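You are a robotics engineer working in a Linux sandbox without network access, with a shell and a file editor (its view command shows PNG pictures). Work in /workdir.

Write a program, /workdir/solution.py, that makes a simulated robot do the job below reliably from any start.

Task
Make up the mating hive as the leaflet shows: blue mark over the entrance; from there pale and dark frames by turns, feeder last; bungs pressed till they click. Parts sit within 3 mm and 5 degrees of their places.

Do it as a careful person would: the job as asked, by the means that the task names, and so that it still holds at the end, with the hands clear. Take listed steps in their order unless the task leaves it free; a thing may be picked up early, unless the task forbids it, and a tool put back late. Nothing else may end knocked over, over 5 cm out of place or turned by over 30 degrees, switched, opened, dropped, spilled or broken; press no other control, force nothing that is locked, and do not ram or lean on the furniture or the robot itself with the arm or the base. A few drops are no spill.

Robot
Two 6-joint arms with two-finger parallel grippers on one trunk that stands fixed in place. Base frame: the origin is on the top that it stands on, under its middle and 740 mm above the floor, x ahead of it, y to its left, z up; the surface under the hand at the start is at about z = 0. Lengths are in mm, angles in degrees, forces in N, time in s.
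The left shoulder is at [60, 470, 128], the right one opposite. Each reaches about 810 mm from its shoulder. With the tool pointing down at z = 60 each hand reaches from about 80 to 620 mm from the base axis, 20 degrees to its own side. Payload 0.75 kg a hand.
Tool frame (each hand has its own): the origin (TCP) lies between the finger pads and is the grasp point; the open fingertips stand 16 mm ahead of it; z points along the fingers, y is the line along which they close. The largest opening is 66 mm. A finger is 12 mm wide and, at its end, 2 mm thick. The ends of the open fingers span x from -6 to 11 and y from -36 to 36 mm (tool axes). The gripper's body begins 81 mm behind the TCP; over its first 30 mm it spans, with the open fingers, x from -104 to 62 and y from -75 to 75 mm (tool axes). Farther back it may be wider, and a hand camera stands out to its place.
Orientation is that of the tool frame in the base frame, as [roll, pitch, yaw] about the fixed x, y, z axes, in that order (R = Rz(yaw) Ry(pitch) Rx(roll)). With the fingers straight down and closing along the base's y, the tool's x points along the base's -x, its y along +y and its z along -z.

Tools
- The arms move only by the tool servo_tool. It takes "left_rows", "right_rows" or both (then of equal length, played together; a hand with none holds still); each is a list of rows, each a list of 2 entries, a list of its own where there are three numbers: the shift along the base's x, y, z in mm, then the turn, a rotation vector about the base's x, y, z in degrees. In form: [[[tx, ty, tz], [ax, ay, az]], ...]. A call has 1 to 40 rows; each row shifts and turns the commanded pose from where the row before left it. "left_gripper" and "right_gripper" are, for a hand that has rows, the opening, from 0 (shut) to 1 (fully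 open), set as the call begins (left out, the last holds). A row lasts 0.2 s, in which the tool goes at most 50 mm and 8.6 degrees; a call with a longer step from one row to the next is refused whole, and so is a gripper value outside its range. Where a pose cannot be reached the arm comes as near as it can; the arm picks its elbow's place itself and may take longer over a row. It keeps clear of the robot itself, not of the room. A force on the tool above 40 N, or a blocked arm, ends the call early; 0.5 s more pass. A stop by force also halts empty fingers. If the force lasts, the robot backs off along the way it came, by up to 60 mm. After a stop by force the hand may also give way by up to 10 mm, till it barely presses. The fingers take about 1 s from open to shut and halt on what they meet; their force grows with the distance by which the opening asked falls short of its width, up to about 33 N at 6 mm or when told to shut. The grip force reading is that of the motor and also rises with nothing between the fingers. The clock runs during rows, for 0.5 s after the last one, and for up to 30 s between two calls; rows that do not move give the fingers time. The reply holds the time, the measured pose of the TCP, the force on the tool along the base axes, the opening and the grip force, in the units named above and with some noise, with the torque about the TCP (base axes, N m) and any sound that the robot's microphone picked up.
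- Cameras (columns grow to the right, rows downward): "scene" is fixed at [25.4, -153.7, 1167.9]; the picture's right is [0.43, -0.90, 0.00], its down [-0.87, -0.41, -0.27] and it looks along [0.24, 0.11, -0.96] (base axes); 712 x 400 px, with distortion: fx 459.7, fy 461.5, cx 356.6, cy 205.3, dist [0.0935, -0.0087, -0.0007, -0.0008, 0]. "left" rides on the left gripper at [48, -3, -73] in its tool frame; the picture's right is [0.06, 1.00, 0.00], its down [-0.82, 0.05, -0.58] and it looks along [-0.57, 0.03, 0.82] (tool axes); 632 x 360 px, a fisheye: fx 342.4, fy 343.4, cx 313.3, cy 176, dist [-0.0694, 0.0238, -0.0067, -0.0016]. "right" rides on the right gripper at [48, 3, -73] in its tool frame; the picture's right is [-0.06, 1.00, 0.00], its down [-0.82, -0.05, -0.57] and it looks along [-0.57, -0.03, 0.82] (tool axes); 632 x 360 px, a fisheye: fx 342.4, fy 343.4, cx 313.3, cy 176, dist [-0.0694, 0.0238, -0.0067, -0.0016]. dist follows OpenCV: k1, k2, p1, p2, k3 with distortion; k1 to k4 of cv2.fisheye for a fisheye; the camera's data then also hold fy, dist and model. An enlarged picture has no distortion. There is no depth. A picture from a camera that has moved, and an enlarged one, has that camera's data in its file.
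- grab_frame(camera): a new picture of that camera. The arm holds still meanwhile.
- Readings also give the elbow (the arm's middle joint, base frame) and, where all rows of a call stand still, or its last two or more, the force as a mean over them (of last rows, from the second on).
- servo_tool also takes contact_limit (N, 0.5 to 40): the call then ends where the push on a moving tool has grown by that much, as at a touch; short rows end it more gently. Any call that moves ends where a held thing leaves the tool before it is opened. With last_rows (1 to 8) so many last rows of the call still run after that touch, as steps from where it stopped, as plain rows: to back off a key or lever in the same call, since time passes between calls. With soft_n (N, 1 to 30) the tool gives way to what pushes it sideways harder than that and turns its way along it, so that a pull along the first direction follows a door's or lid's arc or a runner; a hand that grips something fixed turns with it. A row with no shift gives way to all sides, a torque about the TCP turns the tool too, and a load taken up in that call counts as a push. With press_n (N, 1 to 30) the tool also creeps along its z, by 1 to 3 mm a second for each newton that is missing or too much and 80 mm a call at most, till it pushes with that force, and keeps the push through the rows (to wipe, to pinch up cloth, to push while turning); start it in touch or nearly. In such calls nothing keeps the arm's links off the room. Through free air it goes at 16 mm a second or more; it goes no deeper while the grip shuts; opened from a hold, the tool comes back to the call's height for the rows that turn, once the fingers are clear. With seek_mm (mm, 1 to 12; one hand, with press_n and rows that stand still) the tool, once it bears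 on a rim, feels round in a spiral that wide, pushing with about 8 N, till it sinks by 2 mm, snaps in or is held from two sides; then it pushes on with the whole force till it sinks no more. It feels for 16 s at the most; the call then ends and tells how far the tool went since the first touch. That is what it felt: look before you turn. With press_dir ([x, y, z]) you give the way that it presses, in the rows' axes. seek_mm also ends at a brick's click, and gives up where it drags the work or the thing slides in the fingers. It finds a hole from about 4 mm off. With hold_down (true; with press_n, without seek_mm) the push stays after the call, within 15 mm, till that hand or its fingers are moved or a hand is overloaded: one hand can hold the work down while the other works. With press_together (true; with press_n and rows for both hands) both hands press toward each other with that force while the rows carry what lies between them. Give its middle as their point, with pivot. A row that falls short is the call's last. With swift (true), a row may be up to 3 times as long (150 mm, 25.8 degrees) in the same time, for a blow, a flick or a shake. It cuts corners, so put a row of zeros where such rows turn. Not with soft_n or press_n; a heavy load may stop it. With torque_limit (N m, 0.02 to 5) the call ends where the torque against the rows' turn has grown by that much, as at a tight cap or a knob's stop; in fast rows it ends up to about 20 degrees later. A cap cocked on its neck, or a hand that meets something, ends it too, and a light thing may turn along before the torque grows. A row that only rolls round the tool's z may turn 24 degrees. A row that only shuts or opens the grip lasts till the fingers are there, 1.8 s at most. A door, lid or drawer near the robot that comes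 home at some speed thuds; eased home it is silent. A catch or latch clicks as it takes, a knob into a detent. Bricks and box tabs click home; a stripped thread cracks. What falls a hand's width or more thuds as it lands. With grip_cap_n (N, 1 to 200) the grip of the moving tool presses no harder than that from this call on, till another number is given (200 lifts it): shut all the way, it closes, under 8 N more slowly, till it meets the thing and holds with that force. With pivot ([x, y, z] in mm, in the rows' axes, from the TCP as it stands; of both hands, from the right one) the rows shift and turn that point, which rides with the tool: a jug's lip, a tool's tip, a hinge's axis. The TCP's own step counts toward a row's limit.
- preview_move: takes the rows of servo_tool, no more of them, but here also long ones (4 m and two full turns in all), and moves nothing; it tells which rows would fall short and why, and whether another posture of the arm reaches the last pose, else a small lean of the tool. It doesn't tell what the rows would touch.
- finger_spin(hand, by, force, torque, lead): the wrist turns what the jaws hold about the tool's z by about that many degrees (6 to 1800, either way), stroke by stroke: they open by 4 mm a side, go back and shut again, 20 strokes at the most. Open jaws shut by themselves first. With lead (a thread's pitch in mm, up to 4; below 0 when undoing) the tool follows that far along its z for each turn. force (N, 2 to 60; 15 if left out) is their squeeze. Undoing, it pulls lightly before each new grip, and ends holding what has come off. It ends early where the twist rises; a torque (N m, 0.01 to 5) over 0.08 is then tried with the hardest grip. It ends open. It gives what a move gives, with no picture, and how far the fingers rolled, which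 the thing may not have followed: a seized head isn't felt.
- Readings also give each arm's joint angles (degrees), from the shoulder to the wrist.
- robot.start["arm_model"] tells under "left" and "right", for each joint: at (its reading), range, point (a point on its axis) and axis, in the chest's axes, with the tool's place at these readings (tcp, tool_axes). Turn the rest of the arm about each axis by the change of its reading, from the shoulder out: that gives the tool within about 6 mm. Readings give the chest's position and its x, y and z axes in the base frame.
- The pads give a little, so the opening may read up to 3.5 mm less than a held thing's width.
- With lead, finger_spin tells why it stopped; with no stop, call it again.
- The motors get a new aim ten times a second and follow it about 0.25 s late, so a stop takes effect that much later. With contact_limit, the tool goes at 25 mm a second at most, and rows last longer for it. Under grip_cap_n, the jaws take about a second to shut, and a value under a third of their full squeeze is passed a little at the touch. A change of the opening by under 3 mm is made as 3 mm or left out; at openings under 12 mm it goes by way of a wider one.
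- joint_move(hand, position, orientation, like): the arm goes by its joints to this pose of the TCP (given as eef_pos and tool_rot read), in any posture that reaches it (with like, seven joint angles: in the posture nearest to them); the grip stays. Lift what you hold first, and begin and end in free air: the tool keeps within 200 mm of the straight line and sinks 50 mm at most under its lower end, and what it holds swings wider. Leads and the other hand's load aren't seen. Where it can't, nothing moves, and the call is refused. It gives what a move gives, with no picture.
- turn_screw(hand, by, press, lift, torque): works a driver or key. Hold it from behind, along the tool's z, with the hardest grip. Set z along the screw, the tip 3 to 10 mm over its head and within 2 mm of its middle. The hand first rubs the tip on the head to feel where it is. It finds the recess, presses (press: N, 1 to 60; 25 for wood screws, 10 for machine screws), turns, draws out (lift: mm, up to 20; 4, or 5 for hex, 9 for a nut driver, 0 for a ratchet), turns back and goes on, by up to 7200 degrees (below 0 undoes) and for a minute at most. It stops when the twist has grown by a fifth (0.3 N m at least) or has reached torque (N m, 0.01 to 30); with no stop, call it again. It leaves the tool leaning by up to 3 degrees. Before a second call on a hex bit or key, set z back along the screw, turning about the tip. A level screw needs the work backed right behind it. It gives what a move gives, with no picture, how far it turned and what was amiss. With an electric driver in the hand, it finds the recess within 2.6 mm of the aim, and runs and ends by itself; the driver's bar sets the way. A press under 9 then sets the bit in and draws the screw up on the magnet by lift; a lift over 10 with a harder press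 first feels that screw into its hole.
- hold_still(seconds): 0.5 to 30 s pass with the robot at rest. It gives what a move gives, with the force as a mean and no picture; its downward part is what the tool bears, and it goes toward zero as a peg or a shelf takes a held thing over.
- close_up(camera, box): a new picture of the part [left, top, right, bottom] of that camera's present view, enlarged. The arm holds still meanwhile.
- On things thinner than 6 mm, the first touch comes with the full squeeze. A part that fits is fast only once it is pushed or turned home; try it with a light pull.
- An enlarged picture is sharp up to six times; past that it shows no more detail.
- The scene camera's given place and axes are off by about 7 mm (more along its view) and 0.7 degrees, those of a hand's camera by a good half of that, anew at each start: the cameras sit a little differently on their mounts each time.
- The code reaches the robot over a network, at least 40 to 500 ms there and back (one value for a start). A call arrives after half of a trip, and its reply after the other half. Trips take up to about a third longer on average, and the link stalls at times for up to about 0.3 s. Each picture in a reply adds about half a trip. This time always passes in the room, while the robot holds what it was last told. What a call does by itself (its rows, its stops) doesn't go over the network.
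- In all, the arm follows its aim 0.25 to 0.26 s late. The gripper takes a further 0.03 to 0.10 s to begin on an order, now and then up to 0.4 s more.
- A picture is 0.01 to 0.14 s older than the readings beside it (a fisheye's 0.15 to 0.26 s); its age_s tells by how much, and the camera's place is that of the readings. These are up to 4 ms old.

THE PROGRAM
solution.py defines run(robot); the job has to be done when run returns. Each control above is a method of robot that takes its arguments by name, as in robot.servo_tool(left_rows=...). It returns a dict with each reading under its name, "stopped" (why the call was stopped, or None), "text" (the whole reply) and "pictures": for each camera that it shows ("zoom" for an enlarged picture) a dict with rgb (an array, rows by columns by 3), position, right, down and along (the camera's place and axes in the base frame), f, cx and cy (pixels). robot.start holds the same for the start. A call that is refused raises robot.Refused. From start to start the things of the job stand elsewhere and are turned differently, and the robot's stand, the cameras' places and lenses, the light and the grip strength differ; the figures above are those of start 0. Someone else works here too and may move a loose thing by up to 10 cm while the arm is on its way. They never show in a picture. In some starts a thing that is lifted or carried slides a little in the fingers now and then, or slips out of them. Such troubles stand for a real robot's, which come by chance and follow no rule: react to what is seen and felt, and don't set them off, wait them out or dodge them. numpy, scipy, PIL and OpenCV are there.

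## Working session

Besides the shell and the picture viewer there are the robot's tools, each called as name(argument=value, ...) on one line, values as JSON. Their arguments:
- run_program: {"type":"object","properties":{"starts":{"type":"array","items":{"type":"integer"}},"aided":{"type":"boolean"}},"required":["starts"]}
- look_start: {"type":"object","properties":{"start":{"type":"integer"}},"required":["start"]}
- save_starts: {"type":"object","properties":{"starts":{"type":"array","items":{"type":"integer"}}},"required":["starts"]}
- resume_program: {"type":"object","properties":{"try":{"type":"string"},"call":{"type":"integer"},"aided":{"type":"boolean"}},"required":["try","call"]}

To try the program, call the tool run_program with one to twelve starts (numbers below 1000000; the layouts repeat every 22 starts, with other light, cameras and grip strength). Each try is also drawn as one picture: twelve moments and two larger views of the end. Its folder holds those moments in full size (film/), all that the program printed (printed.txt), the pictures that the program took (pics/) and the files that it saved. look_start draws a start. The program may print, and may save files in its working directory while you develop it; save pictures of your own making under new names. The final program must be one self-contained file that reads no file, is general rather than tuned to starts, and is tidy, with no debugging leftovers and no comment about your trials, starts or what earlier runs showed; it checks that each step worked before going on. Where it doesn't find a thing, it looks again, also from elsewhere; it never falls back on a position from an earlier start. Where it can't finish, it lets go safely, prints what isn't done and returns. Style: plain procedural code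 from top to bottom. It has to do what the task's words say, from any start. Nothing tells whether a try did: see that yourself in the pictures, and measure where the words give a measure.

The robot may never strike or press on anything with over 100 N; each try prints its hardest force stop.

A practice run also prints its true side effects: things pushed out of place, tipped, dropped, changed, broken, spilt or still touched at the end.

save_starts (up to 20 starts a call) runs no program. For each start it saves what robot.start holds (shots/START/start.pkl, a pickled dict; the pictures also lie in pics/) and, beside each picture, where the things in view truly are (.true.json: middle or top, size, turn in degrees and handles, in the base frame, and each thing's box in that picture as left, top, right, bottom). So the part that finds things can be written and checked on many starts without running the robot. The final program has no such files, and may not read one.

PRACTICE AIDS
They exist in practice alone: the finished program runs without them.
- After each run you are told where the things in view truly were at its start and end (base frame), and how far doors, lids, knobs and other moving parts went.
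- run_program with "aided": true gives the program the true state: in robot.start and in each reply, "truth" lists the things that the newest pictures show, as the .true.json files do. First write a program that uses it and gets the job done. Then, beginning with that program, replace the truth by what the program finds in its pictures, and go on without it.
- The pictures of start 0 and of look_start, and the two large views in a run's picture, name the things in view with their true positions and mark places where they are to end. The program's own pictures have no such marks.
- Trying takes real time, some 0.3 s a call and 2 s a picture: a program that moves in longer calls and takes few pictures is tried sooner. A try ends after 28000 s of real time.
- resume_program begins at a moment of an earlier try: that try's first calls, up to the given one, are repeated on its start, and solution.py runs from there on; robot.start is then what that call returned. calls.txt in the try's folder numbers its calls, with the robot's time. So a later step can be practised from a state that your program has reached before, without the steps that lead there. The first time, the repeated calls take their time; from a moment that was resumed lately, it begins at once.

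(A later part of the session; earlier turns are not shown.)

```bash
cd /workdir && cat src/a_poses.py src/b_shapes.py src/c_arms.py src/e_parts.py
```

```text
from contextlib import suppress
from functools import cache
from itertools import product
from types import SimpleNamespace

import cv2
import numpy as np
from scipy.linalg import block_diag, eigvalsh
from scipy.optimize import linprog
from scipy.sparse.csgraph import dijkstra
from scipy.spatial import KDTree
from scipy.spatial.transform import Rotation

DEG = np.pi / 180


# ---------------------------------------------------------------------------
# Poses: 4 x 4 matrices in mm. A twist is a shift and a turn (radians) about a pose's own origin.
# ---------------------------------------------------------------------------

def pose(place=(0, 0, 0), turn=None):
    out = np.eye(4)
    out[:3, 3] = place
    if turn is not None:
        out[:3, :3] = turn
    return out


def spin(axis, degrees):
    """The turn about a base axis by one angle, or by each of many."""
    i, j = {"x": (1, 2), "y": (2, 0), "z": (0, 1)}[axis]
    out = np.zeros(np.shape(degrees) + (3, 3))
    out[..., 3 - i - j, 3 - i - j] = 1
    out[..., i, i] = out[..., j, j] = np.cos(degrees * DEG)
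    out[..., j, i] = np.sin(degrees * DEG)
    out[..., i, j] = -out[..., j, i]
    return out


def inverse(at):
    return pose(-at[:3, :3].T @ at[:3, 3], at[:3, :3].T)


def carry(at, points):
    return np.asarray(points, float) @ at[:3, :3].T + at[:3, 3]


def nudged(at, twist):
    return pose(at[:3, 3] + twist[:3], Rotation.from_rotvec(twist[3:]).as_matrix() @ at[:3, :3])


def many_nudged(at, twists):
    out = np.tile(np.eye(4), (len(twists), 1, 1))
    out[:, :3, :3] = Rotation.from_rotvec(twists[:, 3:]).as_matrix() @ at[:3, :3]
    out[:, :3, 3] = at[:3, 3] + twists[:, :3]
    return out


def shifted(at, by):
    return pose(at[:3, 3] + by, at[:3, :3])


def twist_to(goal, at):
    return np.r_[goal[:3, 3] - at[:3, 3], Rotation.from_matrix(goal[:3, :3] @ at[:3, :3].T).as_rotvec()]


def gap(one, other):
    """How far two poses are apart, in mm and in degrees."""
    twist = twist_to(one, other)
    return np.linalg.norm(twist[:3]), np.linalg.norm(twist[3:]) / DEG


def yaw_of(at):
    return np.arctan2(at[1, 0], at[0, 0]) / DEG


def unit(vectors):
    return vectors / np.maximum(np.linalg.norm(vectors, axis=-1, keepdims=True), 1e-12)


def spread(shift, turn):
    """Standard deviations of a twist from mm and degrees, each one number or three."""
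    return np.r_[np.broadcast_to(shift, 3), np.broadcast_to(turn, 3) * DEG]


# ---------------------------------------------------------------------------
# Shapes: unions of boxes (which may taper upward), with points along their visible edges.
# ---------------------------------------------------------------------------

FACES = [(0, 3, 2, 1), (4, 5, 6, 7), (0, 1, 5, 4), (1, 2, 6, 5), (2, 3, 7, 6), (3, 0, 4, 7)]
EDGES = [(0, 1, 0, 2), (1, 2, 0, 3), (2, 3, 0, 4), (3, 0, 0, 5), (4, 5, 1, 2), (5, 6, 1, 3),
         (6, 7, 1, 4), (7, 4, 1, 5), (0, 4, 2, 5), (1, 5, 2, 3), (2, 6, 3, 4), (3, 7, 4, 5)]


def box(x0, x1, y0, y1, z0, z1, taper=(0, 0, 0, 0)):
    """The eight corners of a box whose top is drawn in by taper at its x0, x1, y0 and y1 sides."""
    a, b, c, d = np.broadcast_to(taper, 4)
    return np.array([(x0, y0, z0), (x1, y0, z0), (x1, y1, z0), (x0, y1, z0), (x0 + a, y0 + c, z1),
                     (x1 - b, y0 + c, z1), (x1 - b, y1 - d, z1), (x0 + a, y1 - d, z1)], float)


def mirrored(solids, axes):
    for axis in axes:
        flip = np.where(np.arange(3) == "xyz".index(axis), -1, 1)
        solids = solids + [solid * flip for solid in solids]
    return solids


def planes_of(solids):
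    corners = np.array(solids)[:, FACES]
    normals = unit(np.cross(corners[:, :, 2] - corners[:, :, 0], corners[:, :, 3] - corners[:, :, 1]))
    outward = corners.mean(2) - np.array(solids).mean(1)[:, None]
    normals *= np.sign((normals * outward).sum(-1))[..., None]
    return np.concatenate([normals, -(normals * corners.mean(2)).sum(-1, keepdims=True)], -1)


def depth_in(planes, points):
    """How deep each point lies in the union of the solids; negative outside."""
    return -(planes[..., :3] @ points.T + planes[..., 3:]).max(1).min(0)


def shape(solids, rings=(), drums=(), pitch=5.0):
    """rings are circles (x, y, z, radius); drums are cylinders about z (radius, z0, z1)."""
    points, ways = [np.zeros((0, 3))], [np.zeros((0, 3))]
    planes = planes_of(solids) if solids else None
    for index, solid in enumerate(solids):
        for a, b, one, other in EDGES:
            length = np.linalg.norm(solid[b] - solid[a])
            if length < 3.5:
                continue
            count = max(2, int(round(length / pitch)))
            share = (np.arange(count) + 0.5) / count
            along = solid[a] + share[:, None] * (solid[b] - solid[a])
            first, second = planes[index, one, :3], planes[index, other, :3]
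            filled = sum(depth_in(planes, along + 0.3 * side) > 0 for side in (first - second, second - first, first + second))
            real = filled % 2 == 0
            points.append(along[real])
            ways.append(np.tile((solid[b] - solid[a]) / length, (real.sum(), 1)))
    solids, rings = list(solids), list(rings)
    for radius, z0, z1 in drums:
        rings += [(0, 0, z0, radius), (0, 0, z1, radius)]
        slab = box(-0.966 * radius, 0.966 * radius, -0.258 * radius, 0.258 * radius, z0, z1)
        solids += [slab @ spin("z", angle).T for angle in range(0, 180, 30)]
    for x, y, z, radius in rings:
        angle = np.arange(32) * np.pi / 16
        points.append(np.c_[x + radius * np.cos(angle), y + radius * np.sin(angle), np.full(32, z)])
        ways.append(np.c_[-np.sin(angle), np.cos(angle), np.zeros(32)])
    corners = np.concatenate(solids)
    return {"planes": planes_of(solids), "points": np.concatenate(points), "ways": np.concatenate(ways), "drums": drums,
            "corners": corners, "hull": np.concatenate(points + [corners]), "low": corners.min(0), "high": corners.max(0)}


def apart(ones, others, enough=30.0):
    """The least distance, up to enough, between two lists of shapes with their poses; negative where they overlap."""
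    least = enough
    for one, other in product(ones, others):
        for (form, at), (solid, solid_at) in ((one, other), (other, one)):
            into = inverse(solid_at) @ at
            corners = carry(into, form["corners"])
            if (corners.min(0) > solid["high"] + least).any() or (corners.max(0) < solid["low"] - least).any():
                break
            points = carry(into, form["hull"])
            points = points[((points > solid["low"] - max(least, 0)) & (points < solid["high"] + max(least, 0))).all(1)]
            least = min(least, -depth_in(solid["planes"], points).max(initial=-enough))
    return least


# ---------------------------------------------------------------------------
# The arms' kinematics. Joint angles are in degrees, and the left arm mirrors the right one.
# ---------------------------------------------------------------------------

OTHER = {"left": "right", "right": "left"}
MIRROR = {"left": -1, "right": 1}
UPPER_ARM, UPPER_ARM_BEND, FOREARM, WRIST_TO_TCP = np.hypot(60, 300), np.arctan2(60, 300), 300.0, 200.0
LINKS = ((0, 0, 0), (0, 0, 0), (60, 0, 300), (0, 0, FOREARM), (0, 0, 0), (0, 0, WRIST_TO_TCP))
JOINT_RANGE = np.array([[-175, 175], [-104, 70], [2, 178], [-175, 175], [-105, 126], [-175, 175]], float)


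def shoulder(hand):
    return np.array([60.0, -470.0 * MIRROR[hand], 128.0])


def chain(hand, joints):
    """The pose of each link; the last one is the tool's."""
    at, links = pose(shoulder(hand)), []
    for axis, angle, link in zip("zyyzyz", joints, LINKS):
        at = at @ pose(link, spin(axis, angle * (MIRROR[hand] if axis == "z" else 1)))
        links.append(at)
    return links


def jacobian(hand, joints, point):
    """The twist at a point of the tool for one degree of each joint."""
    links = np.array(chain(hand, joints))
    axes = np.where(np.array([axis == "z" for axis in "zyyzyz"])[:, None], MIRROR[hand] * links[:, :3, 2], links[:, :3, 1])
    return np.c_[np.cross(axes, point - links[:, :3, 3]), axes].T * DEG


def joints_for(hand, tools):
    """The joint angles (elbow up) for one or many tool poses, and the spare reach in mm, which is negative out of reach."""
    x, y, z = np.moveaxis(tools[..., :3, 3] - WRIST_TO_TCP * tools[..., :3, 2] - shoulder(hand), -1, 0)
    heading, far = np.arctan2(y, x), np.sqrt(x * x + y * y + z * z)
    bend = np.arccos(np.clip((far ** 2 - UPPER_ARM ** 2 - FOREARM ** 2) / (2 * UPPER_ARM * FOREARM), -1, 1))
    lean = np.arctan2(np.hypot(x, y), z) - np.arctan2(FOREARM * np.sin(bend), UPPER_ARM + FOREARM * np.cos(bend))
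    rest = spin("y", -(lean + bend) / DEG) @ spin("z", -heading / DEG) @ tools[..., :3, :3]
    sign = MIRROR[hand]
    joints = np.stack([sign * heading, lean - UPPER_ARM_BEND, bend + UPPER_ARM_BEND, sign * np.arctan2(rest[..., 1, 2], rest[..., 0, 2]),
                       np.arccos(np.clip(rest[..., 2, 2], -1, 1)), sign * np.arctan2(rest[..., 2, 1], -rest[..., 2, 0])], -1) / DEG
    leeway = np.minimum(joints - JOINT_RANGE[:, 0], JOINT_RANGE[:, 1] - joints).min(-1) - 5
    return joints, np.minimum.reduce([UPPER_ARM + FOREARM - far, 3 * leeway, 3 * (joints[..., 4] - 15), np.hypot(x, y) - 80])


def hand_turn(heading, lean=0.0):
    """The tool pointing down with its camera looking toward the heading, then leaning its fingers that way by lean."""
    return spin("z", heading) @ spin("y", -lean) @ np.diag([-1.0, 1, -1])


# ---------------------------------------------------------------------------
# Where a hand truly is. The readings are off by errors in the arm's base, its joints and its
# tool; these 18 numbers are learnt from sightings, in which the hand's camera finds its own pose.
# ---------------------------------------------------------------------------

ERROR_DOUBT = np.r_[spread((16, 16, 4), (0.4, 0.4, 1.3)), np.full(6, 3.0), spread(4, 0.5)]


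def base_error(arm):
    return nudged(np.eye(4), arm.errors[:6])


def hand_at(arm, joints=None):
    joints = arm.joints if joints is None else joints
    return base_error(arm) @ chain(arm.hand, joints + arm.errors[6:12])[-1] @ nudged(np.eye(4), arm.errors[12:])


def joints_to(arm, hands):
    """The readings at which the hand truly has these poses, and the spare reach."""
    joints, spare = joints_for(arm.hand, inverse(base_error(arm)) @ hands @ inverse(nudged(np.eye(4), arm.errors[12:])))
    return joints - arm.errors[6:12], spare


def error_slopes(arm, joints):
    """The camera's pose at these readings, and its twist for a unit of each error."""
    hand = hand_at(arm, joints)
    camera = hand @ arm.mount
    slopes = np.zeros((6, 18))
    slopes[:, 6:12] = jacobian(arm.hand, joints + arm.errors[6:12], carry(inverse(base_error(arm)), camera[:3, 3]))
    for first, frame in ((0, np.eye(4)), (12, hand)):
        slopes[:3, first:first + 3] = slopes[3:, first + 3:first + 6] = frame[:3, :3]
        slopes[:3, first + 3:first + 6] = np.cross(frame[:3, :3].T, camera[:3, 3] - frame[:3, 3]).T
    return camera, slopes


def learn_errors(arm):
    """Fits the errors to all sightings; the newest counts most, and one that disagrees with the rest counts little."""
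    for _ in range(5):
        normal, pull = np.diag(ERROR_DOUBT ** -2), -arm.errors * ERROR_DOUBT ** -2
        for age, (joints, seen, covariance) in enumerate(reversed(arm.sightings)):
            camera, slopes = error_slopes(arm, joints)
            miss = twist_to(seen, camera)
            weight = np.linalg.inv(covariance + np.diag(spread(0.2, 0.05) ** 2) * (16 if age else 1))
            weight /= 1 + (miss @ weight @ miss / 20 if age else 0)
            normal, pull = normal + slopes.T @ weight @ slopes, pull + slopes.T @ weight @ miss
        arm.errors = arm.errors + np.linalg.solve(normal, pull)
    arm.covariance = np.linalg.inv(normal)


# ---------------------------------------------------------------------------
# The kit. A part's origin is under the middle of its footprint, and its -x end is the entrance's.
# ---------------------------------------------------------------------------

RACK_Y, RACK_SLOTS, HIVE_SLOTS = -175.0, np.arange(-126, 127, 42.0), np.arange(-78, 79, 26.0)

RACK_WALLS = [side + (0, RACK_Y, 0) for side in mirrored([box(-145, 145, 53, 63, 9, 73.5)], "y")]
BOARD, RACK = shape([box(-160, 160, -440, 440, 0, 9)] + RACK_WALLS, pitch=7), shape(RACK_WALLS, pitch=20)
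FLOOR = shape([box(-119, 119, -65, 65, 0, 12), box(107, 119, -53, 53, 12, 26)] + mirrored(
    [box(-94, 119, 53, 65, 12, 26), box(-93.5, -88.5, 41, 53, 12, 21)]
    + [box(x - 6.1, x + 6.1, 40.3, 52.5, 12, 30.8) for x in (-68.3, 100.3)]
    + [box(x - 6.1, x + 6.1, 40.3, 52.5, 30.8, 37, 2.4) for x in (-68.3, 100.3)], "y"))
BLOCK = shape([box(-6, 6, -52, 52, 7, 14)] + mirrored([box(-6, 6, 12, 52, 0, 7)], "y"), pitch=2.5)
BODY = shape(mirrored([box(91, 103, -65, 65, 0, 100)], "x") + mirrored(
    [box(-91, 91, 53, 65, 0, 73), box(-91, 91, 60, 65, 73, 100)]
    + [box(x + 9.7, x + 16.3, 53, 60, 73, 82.5, 1.5) for x in HIVE_SLOTS[:-1]], "y"))
FRAME, FEEDER = (shape([box(-8.85, 8.85, -59, 59, 61, 69.6), box(-5.7, 5.7, -15.6, 15.6, 69.6, 85), box(-half, half, -48, 48, 2, 61)], pitch=4)
                 for half in (6.9, 8.8))
COVER = shape([box(-103, 103, -65, 65, 7, 13)] + mirrored([box(95, 103, -65, 65, 13, 35)], "x") + mirrored([box(-95, 95, 57, 65, 13, 35)], "y")
              + mirrored([box(80, 83, 50, 53, 0, 7)], "xy"), rings=[(62, 0, 13, 11.7), (-40, 0, 13, 7.8)])
ROOF_HANDLE = box(-44.5, 44.5, -9.5, 9.5, 25, 46)
ROOF = dict(shape([box(-111.5, 111.5, -73.5, 73.5, 0, 25, 0.8), ROOF_HANDLE]), planes=planes_of(
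    [box(-111, 111, -73, 73, 21, 25), ROOF_HANDLE] + mirrored([box(106, 111, -73, 73, 0, 21)], "x") + mirrored([box(-106, 106, 68, 73, 0, 21)], "y")))
BIG_BUNG = shape([], drums=[(11.5, 0, 6), (15.8, 6, 21.6)])
SMALL_BUNG = shape([], drums=[(7.5, 0, 6), (11.8, 6, 21.6)])

# What the hands keep clear of besides: the table, the leaflet behind the board, the camera's mast and the arms' feet.
TABLE = shape([box(-400, 1000, -900, 900, -50, 0)], pitch=900)
LEAFLET_ROOM = shape([box(172, 420, -330, 330, 0, 275, (95, 95, 0, 0))], pitch=25)
MAST = shape([box(-60, 90, -75, 75, 0, 30), box(-30, 70, -45, 45, 30, 700)], pitch=25)
ARM_FOOT = shape([], drums=[(104, 0, 30), (80, 30, 100), (60, 100, 170)])

# The arm's links, each in its own axes.
UPPER_ARM_LINK = shape([box(-30, 30, -35, 35, 0, 300), box(0, 90, -40, 40, 265, 335)], pitch=20)
FOREARM_LINK = shape([box(-30, 30, -35, 35, 0, 300)], pitch=20)
PALM = shape([box(-26, 40, -76, 76, -106, -80), box(20, 72, -16, 16, -102, -66), box(-105, -20, -25, 25, -145, -100),
              box(-40, 40, -40, 40, -235, -106)], pitch=10)
FINGERTIP = np.array([1.2, 0, 18.6])


@cache
def fingers(width):
    """Both fingers, this far open."""
    y = width / 2
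    return shape(mirrored([box(-16, 15, y, y + 16, -18, 18.6, (12, 8.6, 0, 14.4)), box(-28, 28, y, y + 27, -50, -18, (12, 13, 0, 11)),
                           box(-28, 28, y, y + 27, -80, -50)], "y"), pitch=4)


def finger_outline():
    """The edges by which the fully open fingers stand out in their own camera's picture."""
    corners = np.array(mirrored([box(-15.65, 14.1, 35.95, 48.9, -18.4, 18.65, (11.75, 7.95, -2.9, 14.3))], "y"))
    starts, ends = corners[:, [0, 2, 4]].reshape(-1, 1, 3), corners[:, [4, 6, 5]].reshape(-1, 1, 3)
    points = starts + np.linspace(0.05, 0.95, 14)[:, None] * (ends - starts)
    speck = shape([box(-1, 1, -1, 1, -200, -199)])
    return dict(speck, points=points.reshape(-1, 3), ways=np.broadcast_to(unit(ends - starts), points.shape).reshape(-1, 3))


def pinches(width, points, turn, leans, bite, cost=0.0):
    """Ways to hold a part: the hand's pose in the part's axes, the width between the fingers, and a cost."""
    turns = [turn @ hand_turn(0, lean) for lean in leans]
    return [(pose(point - way @ (FINGERTIP - (0, 0, bite)), way), width, cost) for point in np.array(points, float) for way in turns]


def frame_grasps(thickness):
    """By the handle's ends, from above or from a side; or else across the frame, anywhere round its edge."""
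    grasps = pinches(31.6, [(0, 0, 79)], UPRIGHT, np.arange(-135, 136, 5), 5)
    grasps += pinches(31.6, [(0, 0, 78), (0, 0, 80)], UPRIGHT, (-108, -100, -90, 90, 100, 108), 0, 3)
    for width, y, z, outward in ((11.4, 0, 79, 0), (17.7, 53, 65, 50), (thickness, 42, 32, 90), (thickness, 42, 8, 135), (thickness, 0, 7, 180)):
        for side in (-1, 1) if y else (1,):
            grasps += pinches(width, [(0, side * y, z)], ACROSS, np.arange(-80, 81, 10) - side * outward, 4.5, 6)
    return grasps


def bung_grasps(width):
    """Across the head, from any side; or else end to end."""
    return (pinches(width, [(0, 0, 16)], UPRIGHT, ALL_ROUND, 4.5) + pinches(width, [(0, 0, 11.5)], UPRIGHT, ALL_ROUND, 3, 1.5)
            + pinches(21.6, [(0, 0, 10.8)], spin("x", 90), (0, 10, 20), 3, 3))


def kind(form, grasps, likenesses, rests, lift, mouth, stands=None, rolls=()):
    """A kind of part. It looks the same in so many turns about z, and lies in the turns of rests, mostly in the first two.
    To be taken anew it is set down in those, or in the stands. lift frees it from its place, and mouth is the height
    over its seat at which it may first touch. Close to a wall it may be taken askew by the rolls."""
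    middle, alike = (form["low"] + form["high"]) / 2, [pose(turn=spin("z", 360 * i / likenesses)) for i in range(likenesses)]
    askew = [like @ pose(middle + (0, 0, abs(roll) / 7.5), spin("y", roll)) @ pose(-middle) for roll in rolls for like in alike]
    return SimpleNamespace(form=form, grasps=grasps, lift=lift, mouth=mouth, rests=rests, stands=stands or rests[:2], middle=middle,
                           likenesses=np.array(alike), takings=np.array(alike + askew))


UPRIGHT, ACROSS, BACK = np.eye(3), spin("z", 90), spin("z", 180)
LEANS, ALL_ROUND = np.arange(-45, 46, 5), np.r_[np.arange(-180, 180, 10), -135, -45, 45, 135]
KINDS = {
    "floor": kind(FLOOR, [], 1, [UPRIGHT], 0, 0),
    "block": kind(BLOCK, pinches(12, [(0, 0, 8)], ACROSS, ALL_ROUND, 4.5) + pinches(12, [(0, -25, 8), (0, 25, 8)], ACROSS, ALL_ROUND, 4.5, 1.5)
                  + pinches(14, [(0, -25, 7), (0, 25, 7)], spin("y", 90) @ ACROSS, ALL_ROUND, 1.5, 1.5),
                  2, [UPRIGHT, spin("x", 90), spin("y", 90), spin("y", -90), spin("x", 180)], 40, 16, rolls=(-15, -10, 10, 15)),
    "body": kind(BODY, sum((pinches(5, [(0, -62.5, 92), (0, 62.5, 92)], turn, LEANS, 11) + pinches(12, [(-97, 0, 85), (97, 0, 85)], turn @ ACROSS, LEANS, 15, 1.5)
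                            for turn in (UPRIGHT, BACK)), []), 1, [UPRIGHT], 25, 11),
    **{name: kind(form, frame_grasps(thickness), 2, [UPRIGHT, spin("y", 90), spin("y", -90)], 97, 27, stands=[UPRIGHT, spin("x", 79)])
       for name, form, thickness in (("frame", FRAME, 13.8), ("feeder", FEEDER, 17.6))},
    "cover": kind(COVER, sum((pinches(8, [(0, -61, 26)], turn, LEANS, 8) + pinches(8, [(0, 61, 26)], turn, LEANS, 8)
                              + pinches(8, [(-99, 0, 26), (99, 0, 26)], turn @ ACROSS, LEANS, 8, 1.0) for turn in (UPRIGHT, BACK)), []), 1, [UPRIGHT], 22, 8),
    **{name: kind(form, bung_grasps(width), 12, [UPRIGHT, spin("y", 90), spin("y", 180)], 30, 8)
       for name, form, width in (("big bung", BIG_BUNG, 32), ("small bung", SMALL_BUNG, 24))},
    "roof": kind(ROOF, pinches(19, [(0, 0, 37)], UPRIGHT, LEANS, 8), 2, [UPRIGHT], 36, 21),
}

# The leaflet's steps in their order: each part's kind and colour, what it sits on, and where.
STEPS = {
    "entrance block": ("block", "pale", "floor", (-80.5, 0, 12)),
    "body": ("body", "white", "floor", (16, 0, 26.5)),
    "feeder": ("feeder", "pink", "body", (HIVE_SLOTS[6], 0, 12)),
    **{f"dark frame {i + 1}": ("frame", "brown", "body", (x, 0, 12)) for i, x in enumerate(HIVE_SLOTS[1:6:2])},
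    **{f"pale frame {i + 1}": ("frame", "pale", "body", (x, 0, 12)) for i, x in enumerate(HIVE_SLOTS[0:6:2])},
    "inner cover": ("cover", "pale", "body", (0, 0, 93)),
    "yellow bung": ("small bung", "yellow", "inner cover", (-40, 0, 7)),
    "red bung": ("big bung", "red", "inner cover", (62, 0, 7)),
    "roof": ("roof", "white", "body", (0, 0, 108.2)),
}
```

```bash
cd /workdir && cat src/f_motion.py src/g_plan.py
```

```text
# ---------------------------------------------------------------------------
# Moving. Friction stops each joint short of its order, so the order leads the joint
# by an amount that is learnt for each of its two directions.
# ---------------------------------------------------------------------------

FULL_OPENING = 66.0
FRICTION_LEADS = ((-0.17, -2.1, -0.75, -0.2, -0.35, -0.2), (0.17, -0.1, 0.15, 0.2, 0.2, 0.2))
STIFFNESS = np.array([170, 225, 370, 67, 110, 30]) * 1000 * DEG ** 2


class Mishap(Exception):
    """A step did not go as planned; the parts have to be looked at again."""


def read_tool(reply, hand):
    return pose(reply[hand + "_eef_pos"], Rotation.from_euler("xyz", reply[hand + "_tool_rot"], degrees=True).as_matrix())


def take_readings(job, reply):
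    """Notes both arms' joints, refined by the finer reading of the tool's pose, the openings, and any click."""
    job.clicks += any(sound in str(reply.get("heard")) for sound in ("snap", "click"))
    for hand, arm in job.arms.items():
        joints = np.delete(np.array(reply[hand + "_joint angles"], float), 2)
        tool, grain = chain(hand, joints)[-1], spread(0.1, 0.1)
        slopes = jacobian(hand, joints, tool[:3, 3]) / grain[:, None]
        arm.joints = joints + np.linalg.solve(slopes.T @ slopes + 100 * np.eye(6), slopes.T @ (twist_to(read_tool(reply, hand), tool) / grain))
        arm.width = reply[hand + "_gripper_width"]
    return reply


def new_arm(hand):
    return SimpleNamespace(hand=hand, joints=None, order=None, lead=np.array(FRICTION_LEADS),
                           width=FULL_OPENING, errors=np.zeros(18), covariance=np.diag(ERROR_DOUBT ** 2), sightings=[],
                           given_mount=None, mount=None, lens=None, held=None, grip=None, held_width=None)


def sync_order(job, arm):
    """Gives the arm a known order where it stands, which rows alone can't do."""
    order = arm.joints + np.mean(FRICTION_LEADS, 0)
    at = chain(arm.hand, order)[-1]
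    angles = Rotation.from_matrix(at[:3, :3]).as_euler("xyz", degrees=True)
    take_readings(job, job.robot.joint_move(hand=arm.hand, position=list(at[:3, 3]), orientation=list(angles), like=list(np.insert(order, 2, 0))))
    arm.order, arm.lead = order, np.array(FRICTION_LEADS)


def send(job, arm, orders, **options):
    """Plays joint orders as rows of servo_tool, and returns the last reply."""
    tools = [chain(arm.hand, order)[-1] for order in [arm.order, *orders]]
    rows = []
    for twist in map(twist_to, tools[1:], tools):
        parts = int(max(np.linalg.norm(twist[:3]) / 48, np.linalg.norm(twist[3:]) / DEG / 8.3)) + 1
        rows += [[list(twist[:3] / parts), list(twist[3:] / DEG / parts)]] * parts
    for first in range(0, len(rows), 40):
        reply = take_readings(job, job.robot.servo_tool(**{arm.hand + "_rows": rows[first:first + 40]}, **options))
        if reply["stopped"]:
            arm.order = arm.joints
            raise Mishap(f"the {arm.hand} arm was stopped")
    arm.order = orders[-1]
    return reply


def set_opening(job, arm, width):
    return send(job, arm, [arm.order], **{arm.hand + "_gripper": width / FULL_OPENING})


def drive(job, arm, path, pace=30.0, free=True, **options):
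    """Follows a path of joints from rest to rest, at up to pace mm a row. In free air it also learns the leads."""
    path = np.array(path)
    tools = [chain(arm.hand, joints)[-1] for joints in path]
    lengths = np.cumsum([0] + [max(np.multiply(gap(a, b), (1, 5))) + 1e-6 for a, b in zip(tools, tools[1:])])
    share = np.linspace(0, 1, int(1.6 * lengths[-1] / pace) + 3)
    steps = np.stack([np.interp(lengths[-1] * (1 - np.cos(np.pi * share)) / 2, lengths, column) for column in path.T], 1)
    moving, onward = np.ptp(path, axis=0) > 0.04, np.diff(steps, axis=0) > 0
    leads = np.where(moving, np.where(onward, arm.lead[1], arm.lead[0]), arm.order - path[0])
    reply = send(job, arm, steps + np.r_[leads[:1], leads], **options)
    for joint in np.flatnonzero(moving & free):
        side = int(onward[-1, joint])
        change = 0.8 * (arm.order[joint] - arm.joints[joint] - arm.lead[side, joint])
        arm.lead[side, joint] += change
        arm.lead[1 - side, joint] += change * 0.7 * (lengths[-1] > 20)
    return reply


def glide(job, arm, goal, pace=12.0, free=True):
    """Moves the hand along a straight line."""
    start = hand_at(arm)
    shares = np.linspace(0, 1, int(max(np.multiply(gap(goal, start), (1, 4))) / 10) + 2)
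    path, spare = joints_to(arm, many_nudged(start, shares[:, None] * twist_to(goal, start)))
    if spare[1:].min() < -4 or np.abs(np.diff(path, axis=0)).max() > 30:
        raise Mishap(f"the {arm.hand} arm can't reach along its line")
    return drive(job, arm, path, pace, free)


def settle(job, arm, goal, point=FINGERTIP, within=(0.6, 0.6, 1.5), free=True):
    """Corrects the hand's pose until a point that rides with it is near enough to where it should be."""
    for _ in range(8):
        at = hand_at(arm)
        miss = np.abs(carry(at, point) - carry(goal, point))
        if (miss < within).all() and gap(at, goal)[1] < 0.6:
            return
        x, y, z = glide(job, arm, goal, 8, free)[arm.hand + "_force"]
        if max(np.hypot(x, y), z) > 22:
            raise Mishap(f"the {arm.hand} hand is held up")


def bear_down(job, arm, forces, point=FINGERTIP, drag=(0, 0)):
    """Pushes straight down with each force in turn, to just past a click. Each joint is ordered as far on as it yields.

    The point of the hand that pushes is kept over one spot, which lies by drag beside the one where it begins."""
    start, clicks, since_click = carry(hand_at(arm), point), job.clicks, 0
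    slopes = jacobian(arm.hand, arm.joints + arm.errors[6:12], carry(inverse(base_error(arm)), start))
    per_newton, per_mm, aside = -slopes[2] / STIFFNESS, np.linalg.pinv(slopes)[:, :2], np.zeros(2)
    ease = arm.joints + arm.lead.mean(0) + np.clip(20 * per_newton, -1, 1) * np.ptp(arm.lead, axis=0) / 2
    for force in forces:
        reply = send(job, arm, np.linspace(arm.order, ease + force * per_newton + per_mm @ aside, 3)[1:])
        since_click += job.clicks > clicks
        if since_click > 1 or reply[arm.hand + "_force"][2] > 36.5:
            break
        aside = np.clip(aside + 0.7 * ((start - carry(hand_at(arm), point))[:2] + drag), -7, 7)


def relax(job, arm):
    send(job, arm, np.linspace(arm.order, arm.joints + arm.lead.mean(0), 3)[1:])


# ---------------------------------------------------------------------------
# Planning: clear routes, places to look from, and which hand holds a part how.
# ---------------------------------------------------------------------------

APPROACH = 55.0
CRUISING_HEIGHT = 140.0
REST_JOINTS, PARKED_JOINTS = np.array([[5.0, -15, 85, 0, 100, 0], [-35, -15, 85, 0, 100, 0]])


def known(job, but=()):
    return [(thing.form, thing.at) for name, thing in job.things.items() if name not in but]


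def obstacles(job, but=()):
    fixed = [(TABLE, np.eye(4)), (MAST, np.eye(4))]
    fixed += [(ARM_FOOT, base_error(arm) @ pose(shoulder(hand) * (1, 1, 0))) for hand, arm in job.arms.items()]
    if "board" in job.things:
        fixed.append((LEAFLET_ROOM, job.things["board"].at))
    return fixed + known(job, but)


def hand_shapes(arm, at, width=None):
    held = [(arm.held.form, at @ arm.grip)] if arm.held else []
    return [(fingers(round(arm.width if width is None else width)), at), (PALM, at)] + held


def arm_shapes(arm, joints=None):
    """The upper arm, the forearm, the hand and what it holds."""
    joints = arm.joints if joints is None else joints
    links = chain(arm.hand, joints + arm.errors[6:12])
    return [(UPPER_ARM_LINK, links[1]), (FOREARM_LINK, links[2])] + hand_shapes(arm, hand_at(arm, joints))


def room_around(job, arm, joints, enough=20.0):
    """How far the arm is from the things, and, with a wider berth, from the other arm."""
    shapes = arm_shapes(arm, joints)
    things = apart(shapes[1:], obstacles(job, but=[arm.held.name] if arm.held else []), enough)
    return min(things, apart(shapes, arm_shapes(job.arms[OTHER[arm.hand]]), enough + 25) - 25)


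def within_reach(arm, at):
    """The joints for a pose of the hand, drawn toward the shoulder as far as the reach asks; none, if that doesn't help."""
    inward = unit((shoulder(arm.hand) - carry(at, (0, 0, -WRIST_TO_TCP))) * (1, 1, 0))
    options, spare = joints_to(arm, np.array([shifted(at, inward * by) for by in range(0, 200, 20)]))
    return list(options[spare > 8][:1])


def upward(arm, joints):
    """The way up in the hand's axes, for one or many sets of joints."""
    _, lean, bend, twist, flex, roll = np.moveaxis(joints + arm.errors[6:12], -1, 0)
    return (spin("y", lean + bend) @ spin("z", MIRROR[arm.hand] * twist) @ spin("y", flex) @ spin("z", MIRROR[arm.hand] * roll))[..., 2, :]


def corners_between(arm, start, goal, random):
    """Joints by way of which an arm might go: the ends, level postures at several heights between them, and stray ones."""
    corners = [start, goal]
    for joints, up in zip(np.linspace(start, goal, 7), np.linspace(upward(arm, start), upward(arm, goal), 7)):
        at = hand_at(arm, joints)
        level = Rotation.align_vectors([(0, 0, 1)], [at[:3, :3] @ up])[0].as_rotvec()
        for height in (0, 25, 45, 65, 90, 120, 170):
            corners += within_reach(arm, nudged(at, np.r_[0, 0, height, level]))
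    strays = np.linspace(start, goal, 200) + random.normal(size=(200, 6)) * (20, 15, 25, 20, 20, 40) - (0, 10, 10, 0, 0, 0)
    strays = np.clip(strays, (-100, -60, 25, -100, 25, -165), (130, 60, 150, 100, 115, 165))
    return np.array(corners + list(strays[upward(arm, strays)[:, 2] < -0.6]))


def carrying_costs(arm, corners):
    """For the leg between each two corners, how many times dearer it is for holding a part high or tilted."""
    heights = np.array([hand_at(arm, joints)[2, 3] for joints in corners])
    ends, ups = upward(arm, corners[:2]), upward(arm, (corners[:, None] + corners) / 2)
    tilts = (np.arccos(np.clip(ups @ ends.T, -1, 1)).sum(-1) - np.arccos(min(ends[0] @ ends[1], 1))) / DEG / 2
    at_corners = np.maximum(heights - heights[:2].min(), 0) / 30 + (tilts.diagonal() / 8) ** 2
    return 1 + (at_corners[:, None] + at_corners) / 2 + (tilts / 8) ** 2


def route(job, arm, goal):
    """Corners in joint space by which the arm gets to the goal without coming near anything.

    An empty hand keeps above all loose things, and a part is carried low and level."""
    random = np.random.default_rng(len(arm.sightings))
    corners = corners_between(arm, arm.joints, goal, random)
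    ends = [(hand_at(arm, joints), room_around(job, arm, joints)) for joints in corners[:2]]
    lengths = np.abs(corners[:, None] - corners) @ (9, 9, 6, 3, 4, 2)

    def roomy(joints):
        at = hand_at(arm, joints)
        high = at[2, 3] >= min([CRUISING_HEIGHT] + [end[2, 3] - 10 + 0.5 * np.linalg.norm((at - end)[:2, 3]) for end, _ in ends])
        return (high or arm.held) and room_around(job, arm, joints) >= min([20] + [room - 1.5 + 0.12 * sum(gap(at, end)) for end, room in ends])

    @cache
    def clear(a, b):
        between = np.linspace(corners[a], corners[b], int(lengths[a, b] / 25) + 2)[1:]
        return all(map(roomy, random.permutation(between)))

    costs = lengths * (carrying_costs(arm, corners) if arm.held else 1) + 300
    for _ in range(2000):
        totals, onward = dijkstra(costs, indices=1, return_predecessors=True)
        if np.isinf(totals[0]):
            break
        path = [0]
        while path[-1] != 1:
            path.append(onward[path[-1]])
        blocked = next((leg for leg in [*zip(path, path), *zip(path, path[1:])] if not clear(*leg)), None)
        if not blocked:
            return corners[path]
        a, b = blocked if blocked[0] != blocked[1] else (blocked[0], slice(None))
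        costs[a, b] = costs[b, a] = np.inf
    raise Mishap(f"the {arm.hand} arm has no clear way")


def viewpoint(job, arm, sights, avoid=(), across=None):
    """The joints from which the arm's camera best sees these shapes, clear of the shapes to avoid and not along the line across."""
    target = carry(sights[0][1], (sights[0][0]["low"] + sights[0][0]["high"]) / 2)
    hands = []
    for heading, lean, distance in product(range(0, 360, 20), (-25, -10, 5, 20), (220, 280, 350)):
        turn = hand_turn(heading, lean)
        hands.append(pose(target - turn @ carry(arm.mount, (0, 0, distance)), turn))
    options, spare = joints_to(arm, np.array(hands))
    screens = obstacles(job, but=[name for name, thing in job.things.items() if any(thing.at is at for _, at in sights)])
    best = (-np.inf, None)
    for joints in [arm.joints, *options[spare > 12]]:
        shapes, camera = arm_shapes(arm, joints), hand_at(arm, joints) @ arm.mount
        offset = carry(inverse(camera), target)
        value = -np.linalg.norm(offset) / 700 - np.hypot(*offset[:2]) / 300 - np.abs(joints - arm.joints).sum() / 2500
        value += 0.1 * (joints is arm.joints) - (0 if across is None else 0.4 * (camera[:3, 2] @ across) ** 2)
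        if value + 0.6 > best[0] and apart(shapes[1:], screens + list(sights), 45) > 40 and apart(shapes, avoid, 70) > 65:
            seen = [len(outline(arm.lens, camera, form, at, screens + list(avoid[:4]))[0]) / len(form["points"]) for form, at in sights]
            best = max(best, (value + min(np.mean(seen), 0.6), joints), key=lambda choice: choice[0])
    return best[1]


def resting_places(job, thing):
    """Poses in which a part can be set down on the way: in the rack, where it lay, and in a few roomy spots on the board and in front of it."""
    board, origin = job.things["board"].at, thing.home if holder_of(job, thing) else thing.at
    others, spots = obstacles(job, but=[thing.name, "board"])[1:], []
    for x, y in [*product(range(-300, 101, 20), range(-400, 401, 40)), carry(inverse(board) @ origin, thing.kind.middle)[:2]]:
        inside = min(160 - abs(x), 440 - abs(y))
        spot = carry(board, (x, y, 9 if inside > 0 else 0))
        if abs(inside) > 35 and spot[0] > 60:
            free = apart([(SMALL_BUNG, pose(spot))], others + [(RACK if inside > 0 else BOARD, board)], 100)
            spots.append((free - 0.15 * np.linalg.norm(spot - origin[:3, 3]), spot))
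    chosen = [spots[-1][1]]
    for _, spot in sorted(spots, key=lambda choice: -choice[0]):
        if len(chosen) < 5 and all(np.linalg.norm(spot - other) > 90 for other in chosen[1:]):
            chosen.append(spot)
    places, stands = free_slots(job, thing, rack_slots(job)), thing.kind.stands
    for stand in stands + [rest for rest in thing.kind.rests if thing.at[2, :3] @ rest[2] > 0.9 > max(stand[2] @ rest[2] for stand in stands)]:
        corners = thing.form["corners"] @ stand.T
        bulk = shape([box(*np.c_[corners.min(0), corners.max(0)].ravel()) @ stand])
        options = [rest_on(thing.kind, spot, spin("z", yaw) @ stand) for spot in chosen for yaw in range(0, 360, 30)]
        places += [at for at in options if apart([(bulk, shifted(at, (0, 0, 9)))], obstacles(job, but=[thing.name]), 9) > 8]
    return places


def rest_on(part, spot, turn):
    """The pose of a part so turned, with its middle over the spot."""
    return pose(spot - (turn @ part.middle) * (1, 1, 0) - (0, 0, (part.form["corners"] @ turn[2]).min()), turn)


def hold_costs(arm, hands, lift):
    """A quick cost for each pose of the hand, which is infinite out of reach or in the table."""
    backed, lifted = hands.copy(), hands.copy()
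    backed[..., :3, 3] -= APPROACH * hands[..., :3, 2]
    lifted[..., 2, 3] += lift
    (joints, spare), (upper, spare_lifted) = joints_to(arm, hands), joints_to(arm, lifted)
    spare = np.minimum.reduce([spare, spare_lifted, joints_to(arm, backed)[1]])
    lowest = (hands[..., 2, :3] @ PALM["corners"].T).min(-1) + hands[..., 2, 3]
    lean, look = (np.arccos(np.clip(-hands[..., 2, :3] @ way, -1, 1)) / DEG for way in ((0, 0, 1), arm.mount[:3, 2]))
    cost = 25 / (np.maximum(spare, 0) + 2) + (lean / 45) ** 2 + (look / 80) ** 2 + 30 * hands[..., 2, 1] ** 2 + (joints[..., 5] / 200) ** 2
    return np.where((spare > 2) & (lowest > 3) & (lean < 62) & (np.abs(upper - joints).max(-1) < 60), cost, np.inf)


def opening_for(width, tight=False):
    return min(width + (7 if tight else 12), FULL_OPENING)


def lift_for(job, thing):
    """How far a part has to be lifted from where it is; a fallen one, until it is clear of everything."""
    others = obstacles(job, but=[thing.name]) if thing.fallen else []
    return next((lift for lift in range(thing.kind.lift, 150, 8) if apart([(thing.form, shifted(thing.at, (0, 0, lift)))], others) > 12), 150)


def meets_itself(job, arm, at):
    """Whether the robot would refuse this pose for being too near its own foot."""
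    if np.linalg.norm((at[:3, 3] - shoulder(arm.hand))[:2]) > 270:
        return False
    path = np.r_[np.linspace(arm.order, REST_JOINTS, 3), np.linspace(REST_JOINTS, joints_to(arm, shifted(at, (0, 0, -5)))[0], 5)[1:]]
    tools = [chain(arm.hand, joints)[-1] for joints in path]
    rows = [[list(twist[:3]), list(twist[3:] / DEG)] for twist in map(twist_to, tools[1:], tools)]
    return "no clear posture" in job.robot.preview_move(**{arm.hand + "_rows": rows})["text"]


def crowding(job, arm, thing, place, at, width, in_hand, tight):
    """The cost of the hand's nearness to other things while it holds a part there; infinite where it would touch (if tight: more than graze) them."""
    others, backed = obstacles(job, but=[thing.name]) + ([] if in_hand else [(thing.form, place)]), at @ pose((0, 0, -APPROACH))
    tips = 2 * (in_hand or tight) + min(apart([(fingers(round(opening_for(width, tight))), at @ pose((0, 0, -back)))], others, 4) for back in (0, 12, 30))
    if tips < 1:
        return np.inf
    palm = 2 * in_hand + min(apart([(PALM, at), (PALM, backed)], others, 22), 5 + apart([(fingers(FULL_OPENING), backed)], others, 17))
    forearm = apart([arm_shapes(arm, joints_to(arm, hand)[0])[1] for hand in (at, backed)], others, 15)
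    return np.inf if palm < 7 or forearm < 14 else 1.5 / tips + (max(22 - palm, 0) / 4) ** 3


def holder_of(job, thing):
    return next((arm for arm in job.arms.values() if arm.held is thing), None)


def plan_move(job, thing, goals, tight=False):
    """The first move of the cheapest way to get a part to one of its goals: the arm, its grasp, and where it sets the part down.

    If tight, the part is taken with the fingers only just wide enough."""
    part, arms, holder, lift = thing.kind, list(job.arms.values()), holder_of(job, thing), lift_for(job, thing)
    grasps = part.grasps + ([(inverse(holder.grip), holder.width, 0)] if holder else [])
    held_as, widths, extras = (np.array(column) for column in zip(*grasps))
    in_hand = (arms.index(holder) + 1) * len(grasps) - 1 if holder else None
    extras = np.tile(extras, 2) + 4 * np.array([thing.setbacks.count(hold) for hold in range(2 * len(grasps))])
    for most_moves in (1, 4) if goals else ():
        poses = [thing.at @ part.takings, np.concatenate([goal @ part.likenesses for goal in goals])]
        poses += [place @ part.likenesses for place in resting_places(job, thing)] if most_moves > 1 else []
        table = [np.concatenate([hold_costs(arm, alike @ held_as[:, None], part.lift if place else lift) for arm in arms]) for place, alike in enumerate(poses)]
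        table[0] += np.inf if holder else 0
        best, checked = np.array([costs.min(1) for costs in table]), set()
        for _ in range(12000):
            steps = [(place, hold, table[place][hold].argmin()) for place, hold in cheapest_moves(best, extras, most_moves, in_hand)]
            hands = [poses[place][like] @ held_as[hold % len(grasps)] for place, hold, like in steps]
            unchecked = [(check, step, at) for check in ("room", "robot") for step, at in zip(steps, hands) if (check, step) not in checked]
            if not unchecked:
                break
            check, (place, hold, like), at = unchecked[0]
            arm, width = arms[hold // len(grasps)], widths[hold % len(grasps)]
            if check == "room":
                there = poses[place][like] if place else thing.at
                table[place][hold, like] += crowding(job, arm, thing, there, at, width, hold == in_hand, tight and not place)
            elif meets_itself(job, arm, at):
                table[place][hold, like] = np.inf
            best[place, hold] = table[place][hold].min()
            checked.add((check, (place, hold, like)))
        if steps and not unchecked:
            down = 0 if holder else 1
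            place, hold, like = steps[down]
            return SimpleNamespace(thing=thing, arm=arms[hold // len(grasps)], width=widths[hold % len(grasps)], hold=hold,
                                   grasp=inverse(thing.at) @ hands[0], like_grasp=held_as[hold % len(grasps)],
                                   place=poses[place][like], hand=hands[down], last=place == 1, lift=lift, tight=tight)
    return None


def cheapest_moves(costs, extras, most_moves, first_hold):
    """The places and holds, in turn taking up and setting down, that lead from place 0 (or from a hold) to place 1."""
    at_place, trail, outcomes = np.where(np.arange(len(costs)) == 0, 0, np.inf), [], []
    for move in range(most_moves):
        taking = at_place[:, None] + costs
        holding = taking.min(0) + extras + 10
        if move == 0 and first_hold is not None:
            holding = np.where(np.arange(len(holding)) == first_hold, 0, np.inf)
        at_place = (holding + costs).min(1)
        trail.append((taking.argmin(0), (holding + costs).argmin(1)))
        outcomes.append(at_place[1])
    steps, place = [], 1
    for sources, holds in reversed(trail[:np.argmin(outcomes) + 1] if np.isfinite(min(outcomes)) else []):
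        steps = [(sources[holds[place]], holds[place]), (place, holds[place])] + steps
        place = sources[holds[place]]
    return steps[first_hold is not None:]
```

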